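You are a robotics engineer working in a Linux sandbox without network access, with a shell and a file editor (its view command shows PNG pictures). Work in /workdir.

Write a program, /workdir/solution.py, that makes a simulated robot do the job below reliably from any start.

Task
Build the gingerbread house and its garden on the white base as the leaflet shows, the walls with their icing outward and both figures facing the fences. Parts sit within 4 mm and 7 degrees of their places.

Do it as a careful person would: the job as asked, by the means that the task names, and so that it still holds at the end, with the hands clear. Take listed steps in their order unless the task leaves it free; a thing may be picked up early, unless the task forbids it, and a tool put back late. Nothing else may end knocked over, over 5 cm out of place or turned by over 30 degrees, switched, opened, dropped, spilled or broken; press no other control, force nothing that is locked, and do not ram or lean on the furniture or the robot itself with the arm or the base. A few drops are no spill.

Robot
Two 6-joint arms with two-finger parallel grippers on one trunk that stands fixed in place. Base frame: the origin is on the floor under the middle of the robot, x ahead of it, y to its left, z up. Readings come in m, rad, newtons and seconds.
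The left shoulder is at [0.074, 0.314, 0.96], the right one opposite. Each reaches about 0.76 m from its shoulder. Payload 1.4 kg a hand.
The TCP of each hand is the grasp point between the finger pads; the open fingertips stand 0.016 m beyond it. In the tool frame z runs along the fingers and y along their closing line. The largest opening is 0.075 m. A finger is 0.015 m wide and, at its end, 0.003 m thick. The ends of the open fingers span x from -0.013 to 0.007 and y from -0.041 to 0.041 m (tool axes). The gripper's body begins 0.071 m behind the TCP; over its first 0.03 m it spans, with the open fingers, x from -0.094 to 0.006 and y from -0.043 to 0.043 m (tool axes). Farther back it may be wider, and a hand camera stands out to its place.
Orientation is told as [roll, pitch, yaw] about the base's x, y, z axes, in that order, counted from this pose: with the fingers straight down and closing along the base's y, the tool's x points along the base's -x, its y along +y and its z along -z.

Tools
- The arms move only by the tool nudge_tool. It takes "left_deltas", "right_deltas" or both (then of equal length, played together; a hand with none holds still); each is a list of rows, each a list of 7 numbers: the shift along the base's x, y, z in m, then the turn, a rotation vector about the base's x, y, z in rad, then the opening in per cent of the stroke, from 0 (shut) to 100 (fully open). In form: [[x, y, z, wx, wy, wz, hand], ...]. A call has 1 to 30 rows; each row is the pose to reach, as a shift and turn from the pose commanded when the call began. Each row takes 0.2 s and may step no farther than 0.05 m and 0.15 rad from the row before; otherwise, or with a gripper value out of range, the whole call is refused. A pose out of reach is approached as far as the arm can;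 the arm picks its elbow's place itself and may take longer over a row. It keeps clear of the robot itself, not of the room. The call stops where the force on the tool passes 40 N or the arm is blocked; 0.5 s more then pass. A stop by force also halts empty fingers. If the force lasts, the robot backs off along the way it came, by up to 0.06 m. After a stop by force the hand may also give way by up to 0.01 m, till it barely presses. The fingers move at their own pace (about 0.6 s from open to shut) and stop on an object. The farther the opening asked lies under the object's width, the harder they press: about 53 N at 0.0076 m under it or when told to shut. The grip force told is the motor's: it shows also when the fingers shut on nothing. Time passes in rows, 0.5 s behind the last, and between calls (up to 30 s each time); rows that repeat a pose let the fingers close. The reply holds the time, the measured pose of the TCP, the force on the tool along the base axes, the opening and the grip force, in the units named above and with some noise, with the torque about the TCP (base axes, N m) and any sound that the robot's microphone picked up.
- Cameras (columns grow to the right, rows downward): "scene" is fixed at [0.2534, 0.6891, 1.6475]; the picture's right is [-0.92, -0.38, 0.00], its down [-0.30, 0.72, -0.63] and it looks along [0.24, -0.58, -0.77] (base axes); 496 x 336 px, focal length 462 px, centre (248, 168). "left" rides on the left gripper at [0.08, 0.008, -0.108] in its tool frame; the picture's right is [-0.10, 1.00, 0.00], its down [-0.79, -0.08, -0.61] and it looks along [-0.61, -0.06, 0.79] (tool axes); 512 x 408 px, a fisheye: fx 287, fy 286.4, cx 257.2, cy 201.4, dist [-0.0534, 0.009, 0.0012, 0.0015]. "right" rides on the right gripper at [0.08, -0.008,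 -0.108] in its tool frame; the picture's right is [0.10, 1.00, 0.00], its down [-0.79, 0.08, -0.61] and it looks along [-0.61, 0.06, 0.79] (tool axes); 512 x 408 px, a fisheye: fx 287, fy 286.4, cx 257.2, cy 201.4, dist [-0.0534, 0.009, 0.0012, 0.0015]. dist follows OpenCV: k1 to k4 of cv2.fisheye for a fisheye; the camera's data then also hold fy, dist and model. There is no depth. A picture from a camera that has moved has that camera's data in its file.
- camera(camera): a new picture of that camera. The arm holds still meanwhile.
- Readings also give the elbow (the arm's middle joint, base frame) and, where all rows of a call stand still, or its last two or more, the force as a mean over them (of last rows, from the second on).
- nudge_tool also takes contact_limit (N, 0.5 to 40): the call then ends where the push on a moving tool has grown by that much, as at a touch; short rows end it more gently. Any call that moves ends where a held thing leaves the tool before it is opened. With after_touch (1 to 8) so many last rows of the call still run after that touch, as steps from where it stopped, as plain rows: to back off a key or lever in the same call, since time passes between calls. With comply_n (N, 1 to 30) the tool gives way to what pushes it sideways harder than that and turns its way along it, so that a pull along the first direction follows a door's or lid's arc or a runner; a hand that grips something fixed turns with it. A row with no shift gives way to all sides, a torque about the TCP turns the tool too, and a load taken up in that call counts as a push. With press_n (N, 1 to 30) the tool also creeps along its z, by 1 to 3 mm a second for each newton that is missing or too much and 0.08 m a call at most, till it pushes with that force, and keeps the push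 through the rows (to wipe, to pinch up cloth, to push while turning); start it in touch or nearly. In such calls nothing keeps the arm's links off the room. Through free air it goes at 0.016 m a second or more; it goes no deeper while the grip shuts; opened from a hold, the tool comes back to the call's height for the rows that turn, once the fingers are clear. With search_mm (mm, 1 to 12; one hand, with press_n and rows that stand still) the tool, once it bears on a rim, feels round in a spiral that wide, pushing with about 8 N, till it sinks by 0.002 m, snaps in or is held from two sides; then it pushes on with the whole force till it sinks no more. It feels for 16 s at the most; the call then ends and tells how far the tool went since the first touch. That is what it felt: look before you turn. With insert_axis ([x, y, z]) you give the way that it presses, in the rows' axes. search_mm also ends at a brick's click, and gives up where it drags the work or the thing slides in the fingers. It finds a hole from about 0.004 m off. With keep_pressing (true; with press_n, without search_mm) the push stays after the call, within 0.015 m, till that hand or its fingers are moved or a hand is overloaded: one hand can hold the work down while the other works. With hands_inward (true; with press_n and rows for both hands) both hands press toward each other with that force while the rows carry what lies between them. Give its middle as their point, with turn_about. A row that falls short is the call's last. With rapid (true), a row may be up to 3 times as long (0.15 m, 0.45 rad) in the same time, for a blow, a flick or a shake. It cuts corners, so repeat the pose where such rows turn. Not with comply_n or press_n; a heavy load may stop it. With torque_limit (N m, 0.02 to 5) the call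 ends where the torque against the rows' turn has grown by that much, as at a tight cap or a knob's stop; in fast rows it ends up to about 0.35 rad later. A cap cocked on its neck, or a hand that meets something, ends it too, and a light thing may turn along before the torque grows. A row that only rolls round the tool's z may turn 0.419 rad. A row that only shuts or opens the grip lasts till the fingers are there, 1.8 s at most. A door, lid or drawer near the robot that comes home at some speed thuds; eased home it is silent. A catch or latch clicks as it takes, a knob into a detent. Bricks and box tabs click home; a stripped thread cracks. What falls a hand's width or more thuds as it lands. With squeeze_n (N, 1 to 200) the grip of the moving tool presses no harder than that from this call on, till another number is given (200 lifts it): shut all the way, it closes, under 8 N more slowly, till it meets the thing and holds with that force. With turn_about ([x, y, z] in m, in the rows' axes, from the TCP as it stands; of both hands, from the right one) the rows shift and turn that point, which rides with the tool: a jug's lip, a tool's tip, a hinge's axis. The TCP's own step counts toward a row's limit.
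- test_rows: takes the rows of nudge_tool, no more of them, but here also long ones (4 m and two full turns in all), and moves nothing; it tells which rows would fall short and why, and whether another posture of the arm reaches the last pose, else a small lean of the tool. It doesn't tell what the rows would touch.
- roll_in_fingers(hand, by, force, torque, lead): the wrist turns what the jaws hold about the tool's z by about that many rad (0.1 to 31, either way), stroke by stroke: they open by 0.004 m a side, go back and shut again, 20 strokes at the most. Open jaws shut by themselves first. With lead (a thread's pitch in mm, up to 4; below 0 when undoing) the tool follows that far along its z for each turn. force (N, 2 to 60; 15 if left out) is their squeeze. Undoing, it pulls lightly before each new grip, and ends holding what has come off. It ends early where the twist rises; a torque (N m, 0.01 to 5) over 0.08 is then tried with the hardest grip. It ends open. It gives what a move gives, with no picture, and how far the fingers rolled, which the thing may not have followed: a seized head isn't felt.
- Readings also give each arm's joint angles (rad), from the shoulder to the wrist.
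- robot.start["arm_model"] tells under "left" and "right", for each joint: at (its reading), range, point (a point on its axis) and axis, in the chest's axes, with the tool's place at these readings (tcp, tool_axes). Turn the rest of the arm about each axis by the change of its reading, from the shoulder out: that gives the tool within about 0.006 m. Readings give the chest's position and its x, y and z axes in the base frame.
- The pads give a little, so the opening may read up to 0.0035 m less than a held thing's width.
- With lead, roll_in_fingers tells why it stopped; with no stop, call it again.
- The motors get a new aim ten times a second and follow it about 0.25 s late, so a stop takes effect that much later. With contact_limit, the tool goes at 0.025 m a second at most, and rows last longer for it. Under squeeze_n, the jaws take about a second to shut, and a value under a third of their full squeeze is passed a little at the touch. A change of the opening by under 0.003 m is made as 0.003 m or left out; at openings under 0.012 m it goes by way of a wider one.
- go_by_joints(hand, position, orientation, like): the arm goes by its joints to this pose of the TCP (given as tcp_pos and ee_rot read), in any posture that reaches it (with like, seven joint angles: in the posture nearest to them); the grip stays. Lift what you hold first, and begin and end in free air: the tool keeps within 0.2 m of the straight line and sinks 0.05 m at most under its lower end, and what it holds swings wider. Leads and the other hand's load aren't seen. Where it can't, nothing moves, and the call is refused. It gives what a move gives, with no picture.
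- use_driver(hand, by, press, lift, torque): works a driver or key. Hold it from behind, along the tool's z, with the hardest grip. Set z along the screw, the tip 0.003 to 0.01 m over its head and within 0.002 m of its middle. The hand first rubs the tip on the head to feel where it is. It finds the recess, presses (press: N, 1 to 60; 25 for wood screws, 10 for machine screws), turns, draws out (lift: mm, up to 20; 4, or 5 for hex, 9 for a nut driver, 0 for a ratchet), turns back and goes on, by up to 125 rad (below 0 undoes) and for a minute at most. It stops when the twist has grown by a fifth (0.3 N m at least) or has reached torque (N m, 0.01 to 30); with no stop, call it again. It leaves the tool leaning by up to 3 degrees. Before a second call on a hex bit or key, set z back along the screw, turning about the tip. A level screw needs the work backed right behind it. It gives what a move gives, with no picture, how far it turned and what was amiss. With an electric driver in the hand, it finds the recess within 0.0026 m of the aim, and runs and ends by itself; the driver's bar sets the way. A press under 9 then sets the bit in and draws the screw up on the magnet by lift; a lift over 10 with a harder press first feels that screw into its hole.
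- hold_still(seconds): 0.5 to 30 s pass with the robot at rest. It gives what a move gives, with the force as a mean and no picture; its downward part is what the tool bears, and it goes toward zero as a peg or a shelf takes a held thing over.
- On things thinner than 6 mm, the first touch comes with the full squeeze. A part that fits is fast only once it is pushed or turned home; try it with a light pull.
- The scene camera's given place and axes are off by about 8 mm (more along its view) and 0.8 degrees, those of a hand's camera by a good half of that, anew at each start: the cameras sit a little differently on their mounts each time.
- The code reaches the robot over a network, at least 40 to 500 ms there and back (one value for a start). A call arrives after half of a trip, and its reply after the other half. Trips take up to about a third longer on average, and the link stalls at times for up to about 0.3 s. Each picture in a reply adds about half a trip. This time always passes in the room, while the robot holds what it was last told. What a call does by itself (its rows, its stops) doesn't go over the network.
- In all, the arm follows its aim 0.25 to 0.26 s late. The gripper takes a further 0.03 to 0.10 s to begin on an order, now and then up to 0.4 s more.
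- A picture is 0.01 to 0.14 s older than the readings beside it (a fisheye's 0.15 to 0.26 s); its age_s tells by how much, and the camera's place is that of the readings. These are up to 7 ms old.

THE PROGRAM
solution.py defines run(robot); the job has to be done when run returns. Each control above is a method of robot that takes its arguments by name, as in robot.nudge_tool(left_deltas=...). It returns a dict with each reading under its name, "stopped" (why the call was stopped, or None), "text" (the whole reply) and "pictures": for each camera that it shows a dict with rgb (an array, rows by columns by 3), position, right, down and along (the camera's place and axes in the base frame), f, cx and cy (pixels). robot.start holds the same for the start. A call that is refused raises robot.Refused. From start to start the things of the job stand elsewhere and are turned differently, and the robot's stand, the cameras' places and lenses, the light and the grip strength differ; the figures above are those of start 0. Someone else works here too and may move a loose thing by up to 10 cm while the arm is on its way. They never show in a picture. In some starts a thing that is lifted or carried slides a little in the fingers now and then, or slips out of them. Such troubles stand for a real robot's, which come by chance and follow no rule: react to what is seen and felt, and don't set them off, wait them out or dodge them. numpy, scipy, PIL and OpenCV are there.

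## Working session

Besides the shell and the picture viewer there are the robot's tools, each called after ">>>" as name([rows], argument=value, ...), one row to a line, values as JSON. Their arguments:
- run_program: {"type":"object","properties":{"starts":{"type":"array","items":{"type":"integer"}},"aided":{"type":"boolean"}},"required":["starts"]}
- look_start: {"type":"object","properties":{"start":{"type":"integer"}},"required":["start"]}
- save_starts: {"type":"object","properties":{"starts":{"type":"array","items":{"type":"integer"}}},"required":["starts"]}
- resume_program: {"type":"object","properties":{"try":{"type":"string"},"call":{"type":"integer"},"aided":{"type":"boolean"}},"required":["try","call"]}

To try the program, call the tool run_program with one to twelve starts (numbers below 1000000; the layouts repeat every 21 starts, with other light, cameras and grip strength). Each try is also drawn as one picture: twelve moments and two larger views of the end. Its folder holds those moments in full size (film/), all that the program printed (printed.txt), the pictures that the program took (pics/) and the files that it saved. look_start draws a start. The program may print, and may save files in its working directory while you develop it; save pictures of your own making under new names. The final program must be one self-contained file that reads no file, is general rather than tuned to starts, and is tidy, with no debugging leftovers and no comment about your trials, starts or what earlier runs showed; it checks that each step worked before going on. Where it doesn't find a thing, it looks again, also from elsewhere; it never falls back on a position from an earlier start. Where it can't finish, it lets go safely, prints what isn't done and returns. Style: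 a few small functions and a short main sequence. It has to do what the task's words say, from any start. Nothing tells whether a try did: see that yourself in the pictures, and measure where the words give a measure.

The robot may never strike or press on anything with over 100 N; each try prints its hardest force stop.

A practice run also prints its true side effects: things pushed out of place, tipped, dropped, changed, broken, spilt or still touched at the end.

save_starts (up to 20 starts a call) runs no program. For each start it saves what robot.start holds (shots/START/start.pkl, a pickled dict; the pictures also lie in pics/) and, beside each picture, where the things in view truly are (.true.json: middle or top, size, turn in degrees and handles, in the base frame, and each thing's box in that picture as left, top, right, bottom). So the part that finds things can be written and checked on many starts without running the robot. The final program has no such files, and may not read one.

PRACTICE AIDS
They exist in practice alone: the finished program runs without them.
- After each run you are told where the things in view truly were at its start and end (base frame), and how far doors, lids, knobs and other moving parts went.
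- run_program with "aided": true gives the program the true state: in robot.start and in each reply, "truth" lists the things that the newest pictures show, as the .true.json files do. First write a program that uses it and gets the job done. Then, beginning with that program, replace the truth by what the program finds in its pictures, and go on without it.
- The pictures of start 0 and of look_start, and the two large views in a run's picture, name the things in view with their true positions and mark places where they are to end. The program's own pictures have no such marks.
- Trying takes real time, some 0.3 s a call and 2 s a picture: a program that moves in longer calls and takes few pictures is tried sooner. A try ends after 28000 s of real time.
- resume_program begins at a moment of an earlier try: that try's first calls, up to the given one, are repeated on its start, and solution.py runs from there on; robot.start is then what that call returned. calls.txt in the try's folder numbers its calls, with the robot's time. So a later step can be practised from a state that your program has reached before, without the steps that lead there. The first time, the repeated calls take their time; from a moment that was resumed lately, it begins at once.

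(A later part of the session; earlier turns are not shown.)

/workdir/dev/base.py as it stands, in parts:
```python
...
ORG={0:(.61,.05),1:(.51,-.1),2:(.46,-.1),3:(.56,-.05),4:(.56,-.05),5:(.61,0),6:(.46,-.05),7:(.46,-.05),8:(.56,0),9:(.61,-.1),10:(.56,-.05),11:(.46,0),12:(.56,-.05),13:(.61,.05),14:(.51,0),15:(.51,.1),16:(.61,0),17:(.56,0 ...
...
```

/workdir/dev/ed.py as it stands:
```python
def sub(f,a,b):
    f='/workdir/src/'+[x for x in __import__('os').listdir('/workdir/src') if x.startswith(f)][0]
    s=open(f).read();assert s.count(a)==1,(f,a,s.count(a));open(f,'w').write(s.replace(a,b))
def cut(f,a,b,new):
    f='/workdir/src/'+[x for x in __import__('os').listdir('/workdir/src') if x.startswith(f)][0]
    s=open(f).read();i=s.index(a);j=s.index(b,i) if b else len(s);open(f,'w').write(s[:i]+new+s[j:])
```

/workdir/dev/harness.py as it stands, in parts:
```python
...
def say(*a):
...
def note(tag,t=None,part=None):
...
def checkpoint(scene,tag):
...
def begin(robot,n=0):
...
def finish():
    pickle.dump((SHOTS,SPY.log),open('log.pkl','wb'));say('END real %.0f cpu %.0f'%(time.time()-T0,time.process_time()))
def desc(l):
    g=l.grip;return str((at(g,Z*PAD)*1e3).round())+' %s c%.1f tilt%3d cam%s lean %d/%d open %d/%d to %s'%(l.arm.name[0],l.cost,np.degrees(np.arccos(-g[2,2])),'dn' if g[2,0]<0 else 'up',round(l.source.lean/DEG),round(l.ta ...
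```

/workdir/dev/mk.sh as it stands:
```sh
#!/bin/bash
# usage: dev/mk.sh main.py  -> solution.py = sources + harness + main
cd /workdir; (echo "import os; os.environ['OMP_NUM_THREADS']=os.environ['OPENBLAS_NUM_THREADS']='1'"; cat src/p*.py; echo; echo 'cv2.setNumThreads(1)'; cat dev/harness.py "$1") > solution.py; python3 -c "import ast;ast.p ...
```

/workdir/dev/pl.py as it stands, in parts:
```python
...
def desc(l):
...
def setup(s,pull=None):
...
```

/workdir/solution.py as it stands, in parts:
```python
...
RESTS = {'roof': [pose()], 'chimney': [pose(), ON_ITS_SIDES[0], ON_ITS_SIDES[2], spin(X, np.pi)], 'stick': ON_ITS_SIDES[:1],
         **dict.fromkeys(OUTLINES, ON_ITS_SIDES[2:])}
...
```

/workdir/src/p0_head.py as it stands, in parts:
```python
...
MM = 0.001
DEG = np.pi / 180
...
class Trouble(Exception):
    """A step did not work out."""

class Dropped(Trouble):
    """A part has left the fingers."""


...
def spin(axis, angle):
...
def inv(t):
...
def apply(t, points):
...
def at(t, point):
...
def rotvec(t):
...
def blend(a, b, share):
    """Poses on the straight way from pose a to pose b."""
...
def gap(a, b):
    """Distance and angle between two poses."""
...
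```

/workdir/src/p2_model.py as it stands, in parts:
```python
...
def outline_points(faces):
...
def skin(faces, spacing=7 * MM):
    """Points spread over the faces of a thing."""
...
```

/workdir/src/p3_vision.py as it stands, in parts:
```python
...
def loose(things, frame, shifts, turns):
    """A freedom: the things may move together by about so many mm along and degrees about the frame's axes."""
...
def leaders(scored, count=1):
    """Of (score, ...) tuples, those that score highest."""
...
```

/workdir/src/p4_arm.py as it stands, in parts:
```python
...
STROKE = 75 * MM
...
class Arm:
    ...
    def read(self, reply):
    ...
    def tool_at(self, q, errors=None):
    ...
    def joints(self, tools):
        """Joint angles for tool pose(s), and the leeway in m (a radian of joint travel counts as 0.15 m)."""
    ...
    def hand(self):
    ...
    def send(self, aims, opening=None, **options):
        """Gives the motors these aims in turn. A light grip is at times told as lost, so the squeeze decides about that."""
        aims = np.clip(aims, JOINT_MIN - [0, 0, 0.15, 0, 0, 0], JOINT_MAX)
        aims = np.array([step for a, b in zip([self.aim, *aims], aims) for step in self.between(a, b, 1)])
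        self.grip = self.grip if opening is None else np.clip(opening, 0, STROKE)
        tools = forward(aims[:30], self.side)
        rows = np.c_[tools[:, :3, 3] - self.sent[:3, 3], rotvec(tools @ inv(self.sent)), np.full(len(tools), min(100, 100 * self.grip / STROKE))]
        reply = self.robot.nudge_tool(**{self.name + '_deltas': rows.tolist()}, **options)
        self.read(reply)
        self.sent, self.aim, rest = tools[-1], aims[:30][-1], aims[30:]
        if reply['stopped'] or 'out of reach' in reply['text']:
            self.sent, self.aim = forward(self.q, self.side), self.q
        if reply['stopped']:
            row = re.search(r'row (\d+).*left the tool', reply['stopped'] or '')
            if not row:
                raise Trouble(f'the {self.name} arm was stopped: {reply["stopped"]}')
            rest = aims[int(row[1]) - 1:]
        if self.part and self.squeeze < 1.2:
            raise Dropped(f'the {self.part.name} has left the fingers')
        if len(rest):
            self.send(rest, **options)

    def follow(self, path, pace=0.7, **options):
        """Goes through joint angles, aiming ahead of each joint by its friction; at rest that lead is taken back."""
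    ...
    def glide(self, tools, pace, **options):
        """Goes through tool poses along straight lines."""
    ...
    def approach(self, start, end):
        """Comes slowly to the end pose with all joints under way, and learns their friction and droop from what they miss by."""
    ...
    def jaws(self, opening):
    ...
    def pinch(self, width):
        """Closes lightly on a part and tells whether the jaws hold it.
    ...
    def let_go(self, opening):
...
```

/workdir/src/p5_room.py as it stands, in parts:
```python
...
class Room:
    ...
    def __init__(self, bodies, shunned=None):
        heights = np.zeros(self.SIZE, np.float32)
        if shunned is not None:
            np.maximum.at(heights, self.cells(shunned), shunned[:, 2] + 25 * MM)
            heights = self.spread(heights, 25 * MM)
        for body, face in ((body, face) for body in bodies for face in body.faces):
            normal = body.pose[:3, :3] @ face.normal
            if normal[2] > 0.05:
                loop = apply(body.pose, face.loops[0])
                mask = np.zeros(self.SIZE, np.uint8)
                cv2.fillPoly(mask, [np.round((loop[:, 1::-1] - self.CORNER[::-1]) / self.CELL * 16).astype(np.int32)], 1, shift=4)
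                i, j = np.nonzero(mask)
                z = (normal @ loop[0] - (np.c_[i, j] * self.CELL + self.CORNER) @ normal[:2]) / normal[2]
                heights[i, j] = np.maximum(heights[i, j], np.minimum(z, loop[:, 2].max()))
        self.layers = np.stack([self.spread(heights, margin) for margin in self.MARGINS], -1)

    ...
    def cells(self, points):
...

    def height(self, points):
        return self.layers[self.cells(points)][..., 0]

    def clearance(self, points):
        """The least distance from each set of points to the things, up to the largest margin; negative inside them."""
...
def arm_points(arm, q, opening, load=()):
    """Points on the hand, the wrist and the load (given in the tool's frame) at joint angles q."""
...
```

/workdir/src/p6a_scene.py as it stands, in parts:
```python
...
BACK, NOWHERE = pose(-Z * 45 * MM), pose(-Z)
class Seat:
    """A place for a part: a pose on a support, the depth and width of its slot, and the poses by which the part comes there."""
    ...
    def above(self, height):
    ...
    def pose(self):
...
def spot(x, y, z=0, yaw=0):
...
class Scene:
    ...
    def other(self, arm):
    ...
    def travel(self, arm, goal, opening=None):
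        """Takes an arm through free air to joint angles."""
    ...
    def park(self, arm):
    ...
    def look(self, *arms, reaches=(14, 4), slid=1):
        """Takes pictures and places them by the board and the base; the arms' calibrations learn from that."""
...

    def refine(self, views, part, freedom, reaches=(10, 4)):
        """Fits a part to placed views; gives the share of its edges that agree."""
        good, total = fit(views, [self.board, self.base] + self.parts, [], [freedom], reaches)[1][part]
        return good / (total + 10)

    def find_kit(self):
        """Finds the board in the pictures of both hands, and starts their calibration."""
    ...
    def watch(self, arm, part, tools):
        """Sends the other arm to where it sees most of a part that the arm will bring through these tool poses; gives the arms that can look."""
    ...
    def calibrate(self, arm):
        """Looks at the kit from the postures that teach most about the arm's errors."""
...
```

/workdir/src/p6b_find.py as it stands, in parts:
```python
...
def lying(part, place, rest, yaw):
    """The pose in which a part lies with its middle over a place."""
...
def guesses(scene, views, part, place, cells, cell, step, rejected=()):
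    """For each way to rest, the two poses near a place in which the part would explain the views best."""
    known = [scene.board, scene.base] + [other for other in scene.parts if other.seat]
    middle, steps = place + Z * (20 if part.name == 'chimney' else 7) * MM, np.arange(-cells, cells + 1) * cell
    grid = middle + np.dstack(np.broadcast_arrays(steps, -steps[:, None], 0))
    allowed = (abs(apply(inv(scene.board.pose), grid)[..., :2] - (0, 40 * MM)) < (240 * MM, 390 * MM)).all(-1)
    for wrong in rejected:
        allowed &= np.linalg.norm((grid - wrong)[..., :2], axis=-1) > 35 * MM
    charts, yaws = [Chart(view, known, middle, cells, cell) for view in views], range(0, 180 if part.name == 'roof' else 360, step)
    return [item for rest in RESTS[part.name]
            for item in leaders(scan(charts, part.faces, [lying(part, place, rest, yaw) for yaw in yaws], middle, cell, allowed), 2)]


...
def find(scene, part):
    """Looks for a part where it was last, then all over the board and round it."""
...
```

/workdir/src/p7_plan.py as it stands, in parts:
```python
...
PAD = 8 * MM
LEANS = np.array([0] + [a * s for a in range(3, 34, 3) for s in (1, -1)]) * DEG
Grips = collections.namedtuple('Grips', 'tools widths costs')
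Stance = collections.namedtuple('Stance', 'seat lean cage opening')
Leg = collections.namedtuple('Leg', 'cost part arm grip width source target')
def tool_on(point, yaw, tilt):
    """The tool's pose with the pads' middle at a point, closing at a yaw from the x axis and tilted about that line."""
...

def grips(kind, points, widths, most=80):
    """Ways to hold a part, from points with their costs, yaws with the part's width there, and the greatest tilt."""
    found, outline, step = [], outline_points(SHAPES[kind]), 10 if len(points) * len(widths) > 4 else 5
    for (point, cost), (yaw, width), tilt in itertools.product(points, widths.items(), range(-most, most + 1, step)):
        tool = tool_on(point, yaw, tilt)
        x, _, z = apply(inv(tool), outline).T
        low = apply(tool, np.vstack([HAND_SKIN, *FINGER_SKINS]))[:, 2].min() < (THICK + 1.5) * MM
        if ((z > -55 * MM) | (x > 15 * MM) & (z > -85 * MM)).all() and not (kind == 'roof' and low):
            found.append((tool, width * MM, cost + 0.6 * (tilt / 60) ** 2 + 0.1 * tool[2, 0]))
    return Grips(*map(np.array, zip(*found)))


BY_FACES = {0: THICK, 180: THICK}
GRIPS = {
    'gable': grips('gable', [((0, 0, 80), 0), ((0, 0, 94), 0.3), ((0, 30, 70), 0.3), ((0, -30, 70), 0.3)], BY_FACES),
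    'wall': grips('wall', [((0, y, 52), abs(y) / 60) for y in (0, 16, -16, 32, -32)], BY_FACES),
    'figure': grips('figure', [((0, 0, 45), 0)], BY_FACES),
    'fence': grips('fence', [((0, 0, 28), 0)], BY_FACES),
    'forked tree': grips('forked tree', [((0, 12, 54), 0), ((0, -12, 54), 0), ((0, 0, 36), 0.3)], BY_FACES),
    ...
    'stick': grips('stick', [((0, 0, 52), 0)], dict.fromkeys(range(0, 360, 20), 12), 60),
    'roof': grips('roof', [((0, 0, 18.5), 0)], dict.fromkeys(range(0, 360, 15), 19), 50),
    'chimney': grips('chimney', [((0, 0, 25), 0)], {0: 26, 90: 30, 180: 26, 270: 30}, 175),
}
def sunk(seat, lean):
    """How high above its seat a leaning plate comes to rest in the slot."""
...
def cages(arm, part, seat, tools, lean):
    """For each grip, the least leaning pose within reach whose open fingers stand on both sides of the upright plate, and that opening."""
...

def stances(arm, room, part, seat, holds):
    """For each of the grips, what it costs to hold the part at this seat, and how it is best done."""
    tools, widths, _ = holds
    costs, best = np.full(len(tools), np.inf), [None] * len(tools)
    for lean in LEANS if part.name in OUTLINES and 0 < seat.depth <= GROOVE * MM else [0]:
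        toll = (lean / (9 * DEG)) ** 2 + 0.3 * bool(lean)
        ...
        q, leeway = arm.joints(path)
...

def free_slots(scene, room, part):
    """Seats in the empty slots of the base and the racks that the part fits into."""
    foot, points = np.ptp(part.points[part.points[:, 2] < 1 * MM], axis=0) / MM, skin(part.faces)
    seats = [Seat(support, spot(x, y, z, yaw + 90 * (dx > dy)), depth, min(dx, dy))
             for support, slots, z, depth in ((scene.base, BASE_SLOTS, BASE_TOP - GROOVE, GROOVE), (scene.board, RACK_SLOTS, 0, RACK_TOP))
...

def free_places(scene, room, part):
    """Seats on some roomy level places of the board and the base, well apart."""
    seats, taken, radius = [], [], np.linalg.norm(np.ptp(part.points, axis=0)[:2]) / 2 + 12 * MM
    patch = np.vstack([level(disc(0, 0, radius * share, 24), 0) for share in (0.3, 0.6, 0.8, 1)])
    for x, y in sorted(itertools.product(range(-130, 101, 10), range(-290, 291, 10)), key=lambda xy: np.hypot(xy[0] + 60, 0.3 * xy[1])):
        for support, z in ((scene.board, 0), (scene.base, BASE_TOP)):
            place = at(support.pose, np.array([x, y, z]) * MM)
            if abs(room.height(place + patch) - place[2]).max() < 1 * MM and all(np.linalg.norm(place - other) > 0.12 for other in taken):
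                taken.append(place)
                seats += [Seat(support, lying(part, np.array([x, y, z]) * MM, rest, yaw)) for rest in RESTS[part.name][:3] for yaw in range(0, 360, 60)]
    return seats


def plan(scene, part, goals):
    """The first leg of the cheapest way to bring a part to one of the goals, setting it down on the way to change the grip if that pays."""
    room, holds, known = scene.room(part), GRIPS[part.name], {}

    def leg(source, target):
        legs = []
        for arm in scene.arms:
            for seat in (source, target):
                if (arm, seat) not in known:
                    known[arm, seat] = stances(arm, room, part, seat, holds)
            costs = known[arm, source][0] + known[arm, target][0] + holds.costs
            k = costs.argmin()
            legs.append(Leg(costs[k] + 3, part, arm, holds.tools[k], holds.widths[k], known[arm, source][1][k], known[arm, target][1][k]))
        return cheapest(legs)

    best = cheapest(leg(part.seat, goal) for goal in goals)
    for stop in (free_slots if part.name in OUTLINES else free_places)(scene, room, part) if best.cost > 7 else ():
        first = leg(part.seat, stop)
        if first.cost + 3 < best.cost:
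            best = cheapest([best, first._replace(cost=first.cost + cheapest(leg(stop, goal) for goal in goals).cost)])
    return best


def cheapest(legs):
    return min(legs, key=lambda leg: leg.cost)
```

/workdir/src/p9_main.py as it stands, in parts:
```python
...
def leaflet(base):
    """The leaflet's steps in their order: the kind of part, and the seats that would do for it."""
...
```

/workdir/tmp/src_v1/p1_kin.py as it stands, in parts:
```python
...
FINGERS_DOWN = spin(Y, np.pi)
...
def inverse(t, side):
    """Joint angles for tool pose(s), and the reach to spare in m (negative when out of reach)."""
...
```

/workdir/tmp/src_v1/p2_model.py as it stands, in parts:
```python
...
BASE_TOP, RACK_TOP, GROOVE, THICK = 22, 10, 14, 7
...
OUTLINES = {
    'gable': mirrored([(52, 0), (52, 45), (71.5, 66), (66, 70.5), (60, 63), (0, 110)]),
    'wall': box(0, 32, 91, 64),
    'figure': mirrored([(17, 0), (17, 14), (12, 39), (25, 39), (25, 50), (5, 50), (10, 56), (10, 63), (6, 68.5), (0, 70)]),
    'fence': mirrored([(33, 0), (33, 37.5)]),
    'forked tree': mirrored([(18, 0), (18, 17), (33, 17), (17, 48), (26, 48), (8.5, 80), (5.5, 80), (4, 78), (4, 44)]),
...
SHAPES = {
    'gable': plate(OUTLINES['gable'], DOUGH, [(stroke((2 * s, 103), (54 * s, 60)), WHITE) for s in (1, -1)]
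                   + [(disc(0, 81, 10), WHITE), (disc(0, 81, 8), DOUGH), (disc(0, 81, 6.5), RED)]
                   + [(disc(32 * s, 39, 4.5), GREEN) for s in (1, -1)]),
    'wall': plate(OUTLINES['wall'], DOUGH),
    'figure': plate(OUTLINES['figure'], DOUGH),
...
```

View /workdir/tmp/m.png

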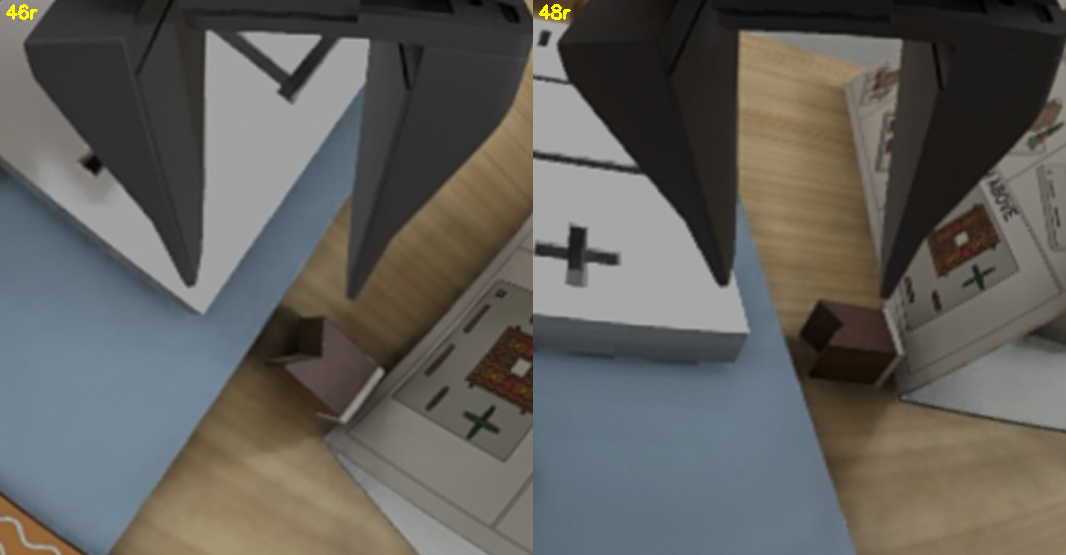

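```bash
cd /workdir; python3 - <<'E'
exec(open('/workdir/dev/ed.py').read())
sub('p5',"""                cv2.fillPoly(mask, [np.round((loop[:, 1::-1] - self.CORNER[::-1]) / self.CELL * 16).astype(np.int32)], 1, shift=4)
""","""                cv2.fillPoly(mask, [np.round((apply(body.pose, edge)[:, 1::-1] - self.CORNER[::-1]) / self.CELL * 16).astype(np.int32)
                                    for edge in face.loops], 1, shift=4)
""")
sub('p5',"""    def height(self, points):
        return self.layers[self.cells(points)][..., 0]""","""    def height(self, points, margin=0):
        return self.layers[..., np.searchsorted(self.MARGINS, margin)][self.cells(points)]""")
sub('p6b',"- (0, 40 * MM)) < (240 * MM, 390 * MM)).all(-1)","- (-20 * MM, 30 * MM)) < (210 * MM, 370 * MM)).all(-1)")
sub('p7',"""Stance = collections.namedtuple('Stance', 'seat lean cage opening')""","""Stance = collections.namedtuple('Stance', 'seat lean slant cage opening')""")
cut('p7',"def stances(","def free_slots",'''def slants(part, seat):
    """The poses, on its seat, that a part may take in the fingers: leaning in its slot, or turned by the closing jaws; each with a toll."""
    if part.name in OUTLINES and 0 < seat.depth <= GROOVE * MM:
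        return [(lean, seat.above(sunk(seat, lean)) @ spin(Y, lean), (lean / (9 * DEG)) ** 2 + 0.3 * bool(lean)) for lean in LEANS]
    middle = pose(part.points.mean(0))
    turns = (0, 10, -10, 20, -20, 30, -30) if part.name == 'chimney' and seat is part.seat else (0,)
    return [(0, middle @ spin(seat.up, turn * DEG) @ inv(middle), (turn / 12) ** 2) for turn in turns]


def stances(arm, room, part, seat, holds):
    """For each of the grips, what it costs to hold the part at this seat, and how it is best done."""
    costs, best = np.full(len(holds.tools), np.inf), [None] * len(holds.tools)
    for lean, slant, toll in slants(part, seat):
        turned = pose(-seat.up * sunk(seat, lean)) @ slant
        q, leeway = arm.joints(seat.pose @ np.array([slant] + [place @ turned for place in seat.way])[:, None] @ holds.tools)
        k = np.nonzero((leeway.min(0) > 1 * MM) & (costs > toll + 0.2))[0]
        if not len(k):
            continue
        cage, opening = cages(arm, part, seat, holds.tools[k], lean) if lean else (slant @ holds.tools[k], holds.widths[k] + 20 * MM + 0.035 * gap(slant, pose())[1])
        k, cage, opening = (values[opening < STROKE] for values in (k, cage, opening))
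        if not len(k):
            continue
        free, spare = arm.joints(seat.pose @ np.array([cage, cage @ BACK]))
        clear = np.minimum(room.clearance(arm_points(arm, q[:, k], holds.widths[k])).min(0), room.clearance(arm_points(arm, free, opening)).min(0))
        spare = np.minimum(spare.min(0), leeway.min(0)[k])
        cost = toll + np.interp(clear / MM, (1.9, 2, 4, 6, 10), (1e3, 4, 1.5, 0.5, 0)) + np.interp(spare / MM, (0, 0.1, 4, 12), (1e3, 1, 0.4, 0))
        for i in np.nonzero(cost < np.minimum(costs[k], 100))[0]:
            costs[k[i]], best[k[i]] = cost[i], Stance(seat, lean, slant, cage[i], opening[i])
    return costs, best


''')
cut('p7',"def free_places","def cheapest",'''def free_places(scene, room, part):
    """Seats on roomy level places of the board and the base: for each way to rest, one before the robot and one to each side."""
    seats, points = [], skin(part.faces)
    grid = np.array(list(itertools.product(range(-140, 101, 8), range(-296, 297, 8), [0]))) * MM
    rests = RESTS['chimney'][:3] if part.name == 'chimney' else [pose()]
    for (support, z), rest, yaw in itertools.product(((scene.board, 0), (scene.base, BASE_TOP)), rests, range(0, 360, 30)):
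        places = lying(part, grid + Z * z * MM, rest, yaw)
        spread, top = apply(support.pose @ places, points), support.pose[2, 3] + z * MM
        borne = (abs(room.height(spread) - top) < 0.7 * MM).mean(-1) > (0.75 if part.name == 'roof' else 0.99)
        places = places[borne & (room.height(spread, 10 * MM).max(-1) < top + 1 * MM)]
        distances = np.linalg.norm((support.pose @ places)[:, None, :2, 3] - [(0.45, 0), (0.48, 0.3), (0.48, -0.3)], axis=-1)
        seats += [Seat(support, places[k]) for k, best in set(zip(distances.argmin(0), distances.min(0))) if best < 0.17] if len(places) else []
    return seats


def plan(scene, part, goals):
    """The first leg of the cheapest way to bring a part to one of the goals, setting it down on the way to change the grip if that pays."""
    room, known = scene.room(part), {}

    def leg(source, target):
        legs = []
        for arm in scene.arms if source else [arm for arm in scene.arms if arm.part is part]:
            holds = GRIPS[part.name] if source else Grips(inv(arm.hold)[None], np.array([arm.opening]), np.zeros(1))
            for seat in (source, target):
                if (arm, seat, not source) not in known:
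                    known[arm, seat, not source] = stances(arm, room, part, seat, holds) if seat else ([0], [None])
            (first, sources), (last, targets) = known[arm, source, not source], known[arm, target, not source]
            costs = holds.costs + first + last + 3
            k = costs.argmin()
            legs.append(Leg(costs[k], part, arm, holds.tools[k], holds.widths[k], sources[k], targets[k]))
        return cheapest(legs)

    best = cheapest(leg(part.seat, goal) for goal in goals)
    for stops, toll in ((free_slots, 0), (free_places, 8 * (part.name in OUTLINES))):
        for stop in stops(scene, room, part) if best.cost > 7 + toll else ():
            first = leg(part.seat, stop)
            if first.cost + toll + 3 < best.cost:
                best = cheapest([best, first._replace(cost=first.cost + toll + cheapest(leg(stop, goal) for goal in goals).cost)])
    return best


''')
sub('p7',"""    foot, points = np.ptp(part.points[part.points[:, 2] < 1 * MM], axis=0) / MM, skin(part.faces)
""","""    foot, points = np.ptp(part.points[part.points[:, 2] < 1 * MM], axis=0) / MM, skin(part.faces)
""")
sub('p7',"""grips('chimney', [((0, 0, 25), 0)], {0: 26, 90: 30, 180: 26, 270: 30}, 175),""","""grips('chimney', [((0, 0, 25), 0)], {0: 26, 90: 30, 180: 26, 270: 30}, 175),""")
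E
cat > tmp/t2.py <<'E'
exec(open('/workdir/dev/pl.py').read())
for s in map(int,sys.argv[1:]):
    S=setup(s);out=[];done=[];t0=time.time()
    for kind,goals in leaflet(S.base):
        C=[p for p in S.parts if p.name==kind and p not in done]
        for _ in range(3):
            l=cheapest(plan(S,p,goals) for p in C)
            if l.cost==np.inf: out.append('FAIL '+kind);l.part.seat=goals[0];l.part.pose=goals[0].pose;break
            if l.cost>(7.6 if kind[0]=='p' else 4.5): out.append(desc(l))
            C=[l.part];l.part.seat=l.target.seat;l.part.pose=l.part.seat.pose
            if l.part.seat in goals: break
        done.append(l.part)
    print(s,ORG[s],'%.0fs'%(time.time()-t0),' '.join(out),flush=True)
E
export OMP_NUM_THREADS=1 OPENBLAS_NUM_THREADS=1; (python3 tmp/t2.py 0 2 3 5 9 8 > tmp/a.txt 2>&1 &  python3 tmp/t2.py 11 13 16 14 10 > tmp/b.txt 2>&1; wait); cat tmp/a.txt tmp/b.txt
```

```text
0 (0.61, 0.05) 38s gab:l11.4 t20 L-15/18 gab:l10.4 t29 L-21/-6 wal:l5.7 t39  wal:l5.2 t39 L-6/-3 roo:r6.2 t20 >[-76. -48.] FAIL roof chi:r8.8 t15 >[-60. -48.] fig:l6.6 t20 L0/-15
2 (0.46, -0.1) 41s gab:l6.3 t9 >[ 20. 245.] wal:l6.2 t0 >[-90. 245.] chi:r13.5 t125 >[-38. 103.]
3 (0.56, -0.05) 44s gab:l10.5 t20 L-15/15 gab:l5.6 t39 L-12/0 wal:l10.1 t9 >[-90. 245.] wal:r7.1 t39 L12/-3 wal:l5.5 t29 L-3/-6 roo:r6.1 t20 >[-60. 112.] chi:r5.4 t39 
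5 (0.61, 0) 52s gab:l14.0 t20 L-18/21 gab:l10.4 t39 L-21/-3 wal:l15.4 t9 >[-68. 112.] wal:l5.9 t39 L-9/-3 roo:r6.4 t9 >[ -52. -112.] chi:r7.0 t15 >[-92.   0.] fig:r5.3 t39 L-9/0
9 (0.61, -0.1) 47s gab:l17.2 t59 L-9/-3>[-14.   0.] gab:r11.0 t9 L-9/21 gab:l10.0 t59 L-21/0 wal:l10.2 t9 >[-90. 245.] wal:r7.2 t39 L12/-3 wal:l10.5 t29 >[-90. 245.] wal:r7.2 t39 L-12/-3 roo:r6.3 t20 >[-76.  96.]
8 (0.56, 0) 34s gab:l7.8 t20 L-12/12 gab:l5.7 t29 L-12/0 wal:l5.0 t39  roo:r6.1 t0 >[-68.   0.]
11 (0.46, 0) 34s roo:r6.0 t9 >[-76.  72.]
13 (0.61, 0.05) 35s gab:l11.4 t20 L-15/18 gab:l10.4 t29 L-21/-6 wal:l5.7 t39  wal:l5.2 t39 L-6/-3 roo:r6.2 t20 >[-76. -48.] FAIL roof chi:l6.9 t39  fig:l6.6 t20 L0/-15
16 (0.61, 0) 55s gab:l14.0 t20 L-18/21 gab:l10.4 t39 L-21/-3 wal:l15.4 t9 >[-68. 112.] wal:l5.9 t39 L-9/-3 roo:r6.4 t9 >[ -52. -112.] FAIL roof chi:r6.5 t15 >[-92.   0.] fig:r5.3 t39 L-9/0
14 (0.51, 0) 42s gab:l5.6 t29 L-6/9 wal:l4.6 t39 L0/-3 roo:r6.0 t9 >[-68.   0.] chi:r6.6 t0 >[ -28. -296.]
10 (0.56, -0.05) 43s gab:l10.5 t20 L-15/15 gab:l5.6 t39 L-12/0 wal:l10.1 t9 >[-90. 245.] wal:r7.1 t39 L12/-3 wal:l5.5 t29 L-3/-6 roo:r6.1 t20 >[-60. 112.] chi:r5.0 t29 
```

```bash
cd /workdir; python3 - <<'E'
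exec(open('/workdir/dev/ed.py').read())
cut('p7',"def grips(","BY_FACES =",'''def grips(kind, points, widths, most=80, step=10):
    """Ways to hold a part, from points with their costs, yaws with the part's width there, and the greatest tilt."""
    found, outline = [], outline_points(SHAPES[kind])
    for (point, cost), (yaw, width), tilt in itertools.product(points, widths.items(), range(-most, most + 1, step)):
        tool = tool_on(point, yaw, tilt)
        x, _, z = apply(inv(tool), outline).T
        if ((z > -55 * MM) | (x > 15 * MM) & (z > -85 * MM)).all():
            found.append((tool, width * MM, cost + 0.6 * min(1, tilt / 60) ** 2 + 0.1 * tool[2, 0]))
    return Grips(*map(np.array, zip(*found)))


''')
sub('p7',"0.6 * min(1, tilt / 60) ** 2","0.6 * (tilt / 60) ** 2")
sub('p7',"grips('figure', [((0, 0, 45), 0)], BY_FACES)","grips('figure', [((0, 0, 45), 0)], BY_FACES, 80, 5)")
sub('p7',"grips('fence', [((0, 0, 28), 0)], BY_FACES)","grips('fence', [((0, 0, 28), 0)], BY_FACES, 80, 5)")
sub('p7',"19), 50)","19), 48, 4)")
sub('p7',"""grips('chimney', [((0, 0, 25), 0)], {0: 26, 90: 30, 180: 26, 270: 30}, 175),""","""grips('chimney', [((0, 0, 25), 0)], {0: 26, 90: 30, 180: 26, 270: 30}, 176, 4),""")
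sub('p6a',"""    def refine(self, views, part, freedom, reaches=(10, 4)):""","""    def refine(self, views, part, freedom, reaches=(10, 4)):""")
E
cat > src/p8_skills.py <<'E'


# ---------------------------------------------------------------- picking up and putting down

def sway(part, seat, scale=1):
    """How a part may have moved where it rests."""
    if seat.depth:
        return loose([part], part.pose, np.array([1, 1.5, 0.7]) * scale, np.array([0.4, 3, 0.6]) * scale)
    return loose([part], pose(part.middle), np.array([2, 2, 1]) * scale, np.array([1, 1, 2]) * scale)


def check_hold(scene, arms):
    """Looks at the kit and at how the part sits in the first arm's hand."""
    arm, part, views = arms[0], arms[0].part, scene.look(*arms)
    pads, expected, fits = arm.tool @ pose(Z * PAD), part.pose, []
    for scale, reaches in ((1, (10, 4)), (4, (36, 14, 4))):
        part.pose, freedom = expected, loose([part], pads, np.array([2, 0.7, 2]) * scale, np.array([0.6, 3, 0.6]) * scale)
        if part.name in ('roof', 'stick'):
            freedom = {part: np.c_[freedom[part], loose([part], expected, 0, Z * 2 * scale)[part]]}
        fits.append((scene.refine(views, part, freedom, reaches) - 0.02 * scale, part.pose))
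        if fits[0][0] > 0.45:
            break
    part.pose = leaders(fits)[0][1]
    arm.hold = inv(arm.tool) @ part.pose
    note('hold %s %.1f N' % (' '.join('%.2f' % f[0] for f in fits), arm.squeeze), arm.grip0 @ arm.hold, arm.part)


def close_in(arm, cage):
    """Brings the open fingers along their length to a pose."""
    arm.glide([cage @ BACK, cage @ pose(-Z * 12 * MM)], 0.3)
    for _ in range(4):
        arm.approach(cage @ pose(-Z * 12 * MM), cage)
        note('cage', inv(cage) @ arm.tool)
        if gap(arm.tool @ pose(Z * PAD), cage @ pose(Z * PAD))[0] < 2 * MM:
            return


def pick(scene, leg):
    part, arm, stance, seat = leg.part, leg.arm, leg.source, leg.part.seat
    scene.park(scene.other(arm))
    scene.travel(arm, arm.joints(seat.pose @ stance.cage @ BACK)[0], stance.opening)
    share = scene.refine(scene.look(arm), part, sway(part, seat))
    note('rest %.2f' % share, inv(seat.pose) @ part.pose, part)
    if share < 0.3 and not seat.depth:
        raise Lost(part)
    close_in(arm, part.pose @ stance.cage)
    if stance.lean:
        arm.glide([seat.pose @ stance.slant @ leg.grip], 0.15)
    if not arm.pinch(leg.width):
        arm.glide([part.pose @ stance.cage, part.pose @ stance.cage @ BACK], 0.2)
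        raise Lost(part)
    off = inv((seat.pose if stance.lean else part.pose) @ stance.slant @ leg.grip) @ arm.tool
    arm.part, arm.hold, part.seat = part, inv(leg.grip @ pose(off[:3, 3] * (1, 0, 1), rotvec(off) * Y)), None
    arm.grip0 = leg.grip
    arm.glide([seat.pose @ place @ inv(seat.pose) @ arm.tool for place in seat.way[::-1]], 0.25 if len(seat.way) == 1 else 0.12)
    note('lifted %.1f mm %.1f N' % (arm.opening / MM, arm.squeeze))


class Fitting:
    """Putting the part in an arm's hand on a seat, with the other arm watching."""

    def __init__(self, scene, arm, stance):
        self.scene, self.arm, self.part, self.stance, self.seat = scene, arm, arm.part, stance, stance.seat
        self.rest, self.leaning = sunk(self.seat, stance.lean), spin(Y, stance.lean)
        self.ends = self.part.points[self.part.points[:, 2] < (1 * MM if self.seat.depth else 1)]
        scene.travel(arm, arm.joints(self.tool(self.seat.way[0]))[0])
        self.arms = scene.watch(arm, self.part, [self.tool(place) for place in self.seat.way + [pose(), self.seat.above(min(self.seat.depth, 0.04))]])
        check_hold(scene, self.arms)

    def tool(self, place):
        return self.seat.pose @ place @ self.leaning @ inv(self.arm.hold)

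    def place(self):
        return inv(self.seat.pose) @ self.arm.tool @ self.arm.hold @ inv(self.leaning)

    def offsets(self):
        return apply(self.place(), self.ends) - self.ends

    def lower(self, height):
        self.arm.glide([pose(Z * (height - (self.offsets() @ self.seat.up).mean())) @ self.arm.tool], 0.08)

    def hover(self, attempt):
        """Comes to just over the seat; tells whether the part is seen to be in line with it."""
        way, hover = self.seat.way, self.seat.above(self.seat.depth + 5 * MM)
        if len(way) > 1:
            self.arm.glide([self.tool(place) for place in (way[-2::-1][:-1] if attempt else way[:1])], 0.2)
            self.arm.approach(self.tool(pose(Z * 15 * MM) @ way[1]), self.tool(way[1]))
            self.arm.glide([self.tool(place) for place in way[2:] + [hover]], 0.12)
        else:
            self.arm.approach(self.tool(way[0]), self.tool(hover))
        check_hold(self.scene, self.arms)
        note('hover', self.place())
        if self.seat.depth:
            return (abs(self.offsets()).max(0)[:2] < np.array([1.3, 1.7]) * MM * (1 + attempt / 5)).all()
        return np.linalg.norm(self.offsets() - hover[:3, 3], axis=1).max() < 2.6 * MM * (1 + attempt / 5)

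    def sink(self, catch):
        """Lowers the part past a height where it may catch, rubbing it to and fro if it does."""
        height = max(self.rest - 3 * MM, catch - 8 * MM)
        self.lower(height)
        for size in (2, 3.5, 0):
            check_hold(self.scene, self.arms)
            note('down', self.place())
            if self.offsets()[:, 2].max() < max(self.rest + 2 * MM, catch - 4 * MM):
                return True
            if size:
                self.arm.glide([self.tool(spot(x * size, y * size, height / MM)) for x, y in ((1, 0), (-1, 0), (0, 1), (0, -1), (0, 0))], 0.06)
        return False

    def release(self):
        self.lower(self.rest - 0.5 * MM * (not self.seat.depth))
        note('home', self.place())
        self.arm.let_go(self.stance.opening)
        self.part.seat, self.part.pose = self.seat, self.seat.pose
        if self.stance.lean:
            self.arm.glide([self.seat.pose @ self.stance.cage], 0.12)
        self.arm.glide([self.arm.tool @ BACK], 0.3)


def put(scene, arm, stance):
    fitting = Fitting(scene, arm, stance)
    part, seat = fitting.part, fitting.seat
    if not any(fitting.hover(attempt) and all(map(fitting.sink, seat.catches)) for attempt in range(8)):
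        arm.glide([fitting.tool(place) for place in seat.way[::-1]], 0.12)
        raise Trouble(f'the {part.name} does not go into its place')
    fitting.release()
    share = scene.refine(scene.look(*fitting.arms), part, loose([part], part.pose, (1, 1.5, 3), (3, 4, 0.6)) if seat.depth else sway(part, seat, 1.5))
    note('placed %.2f' % share, inv(seat.pose) @ part.pose, part)


def pull_base(scene, distance):
    """Draws the base nearer by the ledge between a fence's slot and its edge."""
    base, room, shift = scene.base, scene.room(scene.base), pose(-scene.board.pose[:3, 0] * distance)
    holds = np.array([tool_on((-102, y, BASE_TOP), yaw, tilt) for y in (30, -30) for yaw in (0, 180) for tilt in range(-20, 21, 5)])
    options = []
    for arm in scene.arms:
        q, leeway = arm.joints(np.array([base.pose @ holds, base.pose @ holds @ BACK, shift @ base.pose @ holds]))
        clear = room.clearance(arm_points(arm, q, 21 * MM)).min(0)
        options += [(min(a, 20 * MM) + min(b, 6 * MM) - 0.1 * (1 + hold[2, 2]), arm, hold) for a, b, hold in zip(leeway.min(0), clear, holds) if min(a, b) > 2 * MM]
    if not options:
        raise Trouble('the base is out of reach')
    _, arm, hold = leaders(options)[0]
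    scene.park(scene.other(arm))
    scene.travel(arm, arm.joints(base.pose @ hold @ BACK)[0], 21 * MM)
    scene.look(arm)
    close_in(arm, base.pose @ hold)
    arm.jaws(11 * MM)
    note('ledge %.1f mm %.1f N' % (arm.opening / MM, arm.squeeze))
    start, aim = arm.tool, arm.tool
    for _ in range(12):
        left = distance - (start - arm.tool)[:3, 3] @ scene.board.pose[:3, 0]
        note('pull %.1f %s' % (left / MM, arm.reply[arm.name + '_wrist_force']), inv(start) @ arm.tool)
        if left < 3 * MM:
            break
        aim = pose(-scene.board.pose[:3, 0] * min(left, 15 * MM)) @ aim
        arm.send(arm.joints(blend(arm.tool_at(arm.aim - arm.droop), aim, np.linspace(0.2, 1, 5)))[0] + arm.droop)
    base.pose = pose((arm.tool - start)[:3, 3] * (1, 1, 0)) @ base.pose
    arm.let_go(21 * MM)
    arm.glide([arm.tool @ BACK], 0.2)
    scene.look(arm, reaches=(40, 14, 4), slid=6)
    note('base', inv(scene.board.pose) @ base.pose)
    scene.look(arm)
    note('base', inv(scene.board.pose) @ base.pose)
E
python3 - <<'E'
exec(open('/workdir/dev/ed.py').read())
sub('p0','''class Dropped(Trouble):
    """A part has left the fingers."""
''','''class Lost(Trouble):
    """A part is not where it was thought to be."""

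    def __init__(self, part):
        super().__init__(f'the {part.name} is lost')
        self.part = part
''')
sub('p4',"raise Dropped(f'the {self.part.name} has left the fingers')","raise Lost(self.part)")
E
cat >> src/p9_main.py <<'E'


def survey(scene):
    for arm in scene.arms:
        arm.follow([inverse(pose((0.24, 0.5 * arm.side, 0.99)) @ FINGERS_DOWN, arm.side)[0]])
    scene.find_kit()
    for arm in scene.arms:
        scene.park(scene.other(arm))
        scene.calibrate(arm)
    for part in scene.parts:
        if not part.seat:
            find(scene, part)


def bring(scene, parts, goals):
    """Brings the handiest of the parts to one of the goals."""
    for _ in range(8):
        leg = cheapest(plan(scene, part, goals) for part in parts)
        if leg.cost == np.inf:
            raise Trouble(f'no arm can bring the {leg.part.name} to its place')
        say(leg.part.name, desc(leg))
        parts = [leg.part]
        try:
            pick(scene, leg)
            put(scene, leg.arm, leg.target)
        except Lost as lost:
            say('LOST', lost)
            if leg.arm.part:
                leg.part.pose = leg.arm.tool @ leg.arm.hold
                leg.arm.let_go(40 * MM)
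            find(scene, lost.part)
        checkpoint(scene, 'put')
        if leg.part.seat in goals:
            return leg.part
    raise Trouble(f'the {parts[0].name} could not be brought to its place')


def draw_near(scene):
    """Pulls a base that stands far off nearer, after clearing the gap before it."""
    if scene.base.pose[0, 3] > 0.54:
        for part in scene.parts:
            x, y, _ = at(inv(scene.base.pose), part.middle) / MM
            if not part.seat.depth and x < -110 and abs(y) < 175:
                places = free_places(scene, scene.room(part), part)
                bring(scene, [part], [seat for seat in places if seat.up[2] > 0.9 and abs(seat.place[1, 3]) > 200 * MM])
        pull_base(scene, 42 * MM)
E
cat > dev/m6.py <<'E'
def run(robot):
    robot=begin(robot)
    try:
        S=Scene(robot);survey(S);checkpoint(S,'found')
        for p in S.parts[11:]: note('FOUND '+p.name,inv(S.board.pose)@p.pose,p)
        draw_near(S);checkpoint(S,'near');done=[]
        for kind,goals in leaflet(S.base):
            try: done.append(bring(S,[p for p in S.parts if p.name==kind and p not in done],goals))
            except Trouble as e:
                say('TROUBLE',e)
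                if any(a.part for a in S.arms): break
        for a in S.arms: S.park(a)
    except Exception: say(traceback.format_exc())
    finally: finish()
E
sed -i 's/def desc(l):/def desc(l):\n    if l.source is None: l=l._replace(source=l.target)/' dev/harness.py
dev/mk.sh dev/m6.py; export OMP_NUM_THREADS=1 OPENBLAS_NUM_THREADS=1; (python3 tmp/t2.py 0 2  > tmp/a.txt 2>&1 &  python3 tmp/t2.py 13 16 > tmp/b.txt 2>&1; wait); cat tmp/a.txt tmp/b.txt
```

```text
0 (0.61, 0.05) 42s gab:l11.4 t20 L-15/18 gab:l10.4 t29 L-21/-6 wal:l5.7 t39  wal:l5.2 t39 L-6/-3 roo:r6.1 t15 >[-76. -48.] chi:l7.7 t43  fig:l6.6 t20 L0/-15
2 (0.46, -0.1) 40s gab:l6.3 t9 >[ 20. 245.] wal:l6.2 t0 >[-90. 245.] chi:r14.2 t128 >[ -13. -118.] chi:r4.9 t76 
13 (0.61, 0.05) 34s gab:l11.4 t20 L-15/18 gab:l10.4 t29 L-21/-6 wal:l5.7 t39  wal:l5.2 t39 L-6/-3 roo:r6.1 t15 >[-76. -48.] chi:l6.7 t43  fig:l6.6 t20 L0/-15
16 (0.61, 0) 55s gab:l14.0 t20 L-18/21 gab:l10.4 t39 L-21/-3 wal:l15.4 t9 >[-68. 112.] wal:l5.9 t39 L-9/-3 roo:r6.3 t15 >[ -52. -112.] FAIL roof chi:r6.5 t3 >[-76.   0.] fig:r5.3 t39 L-9/0
```

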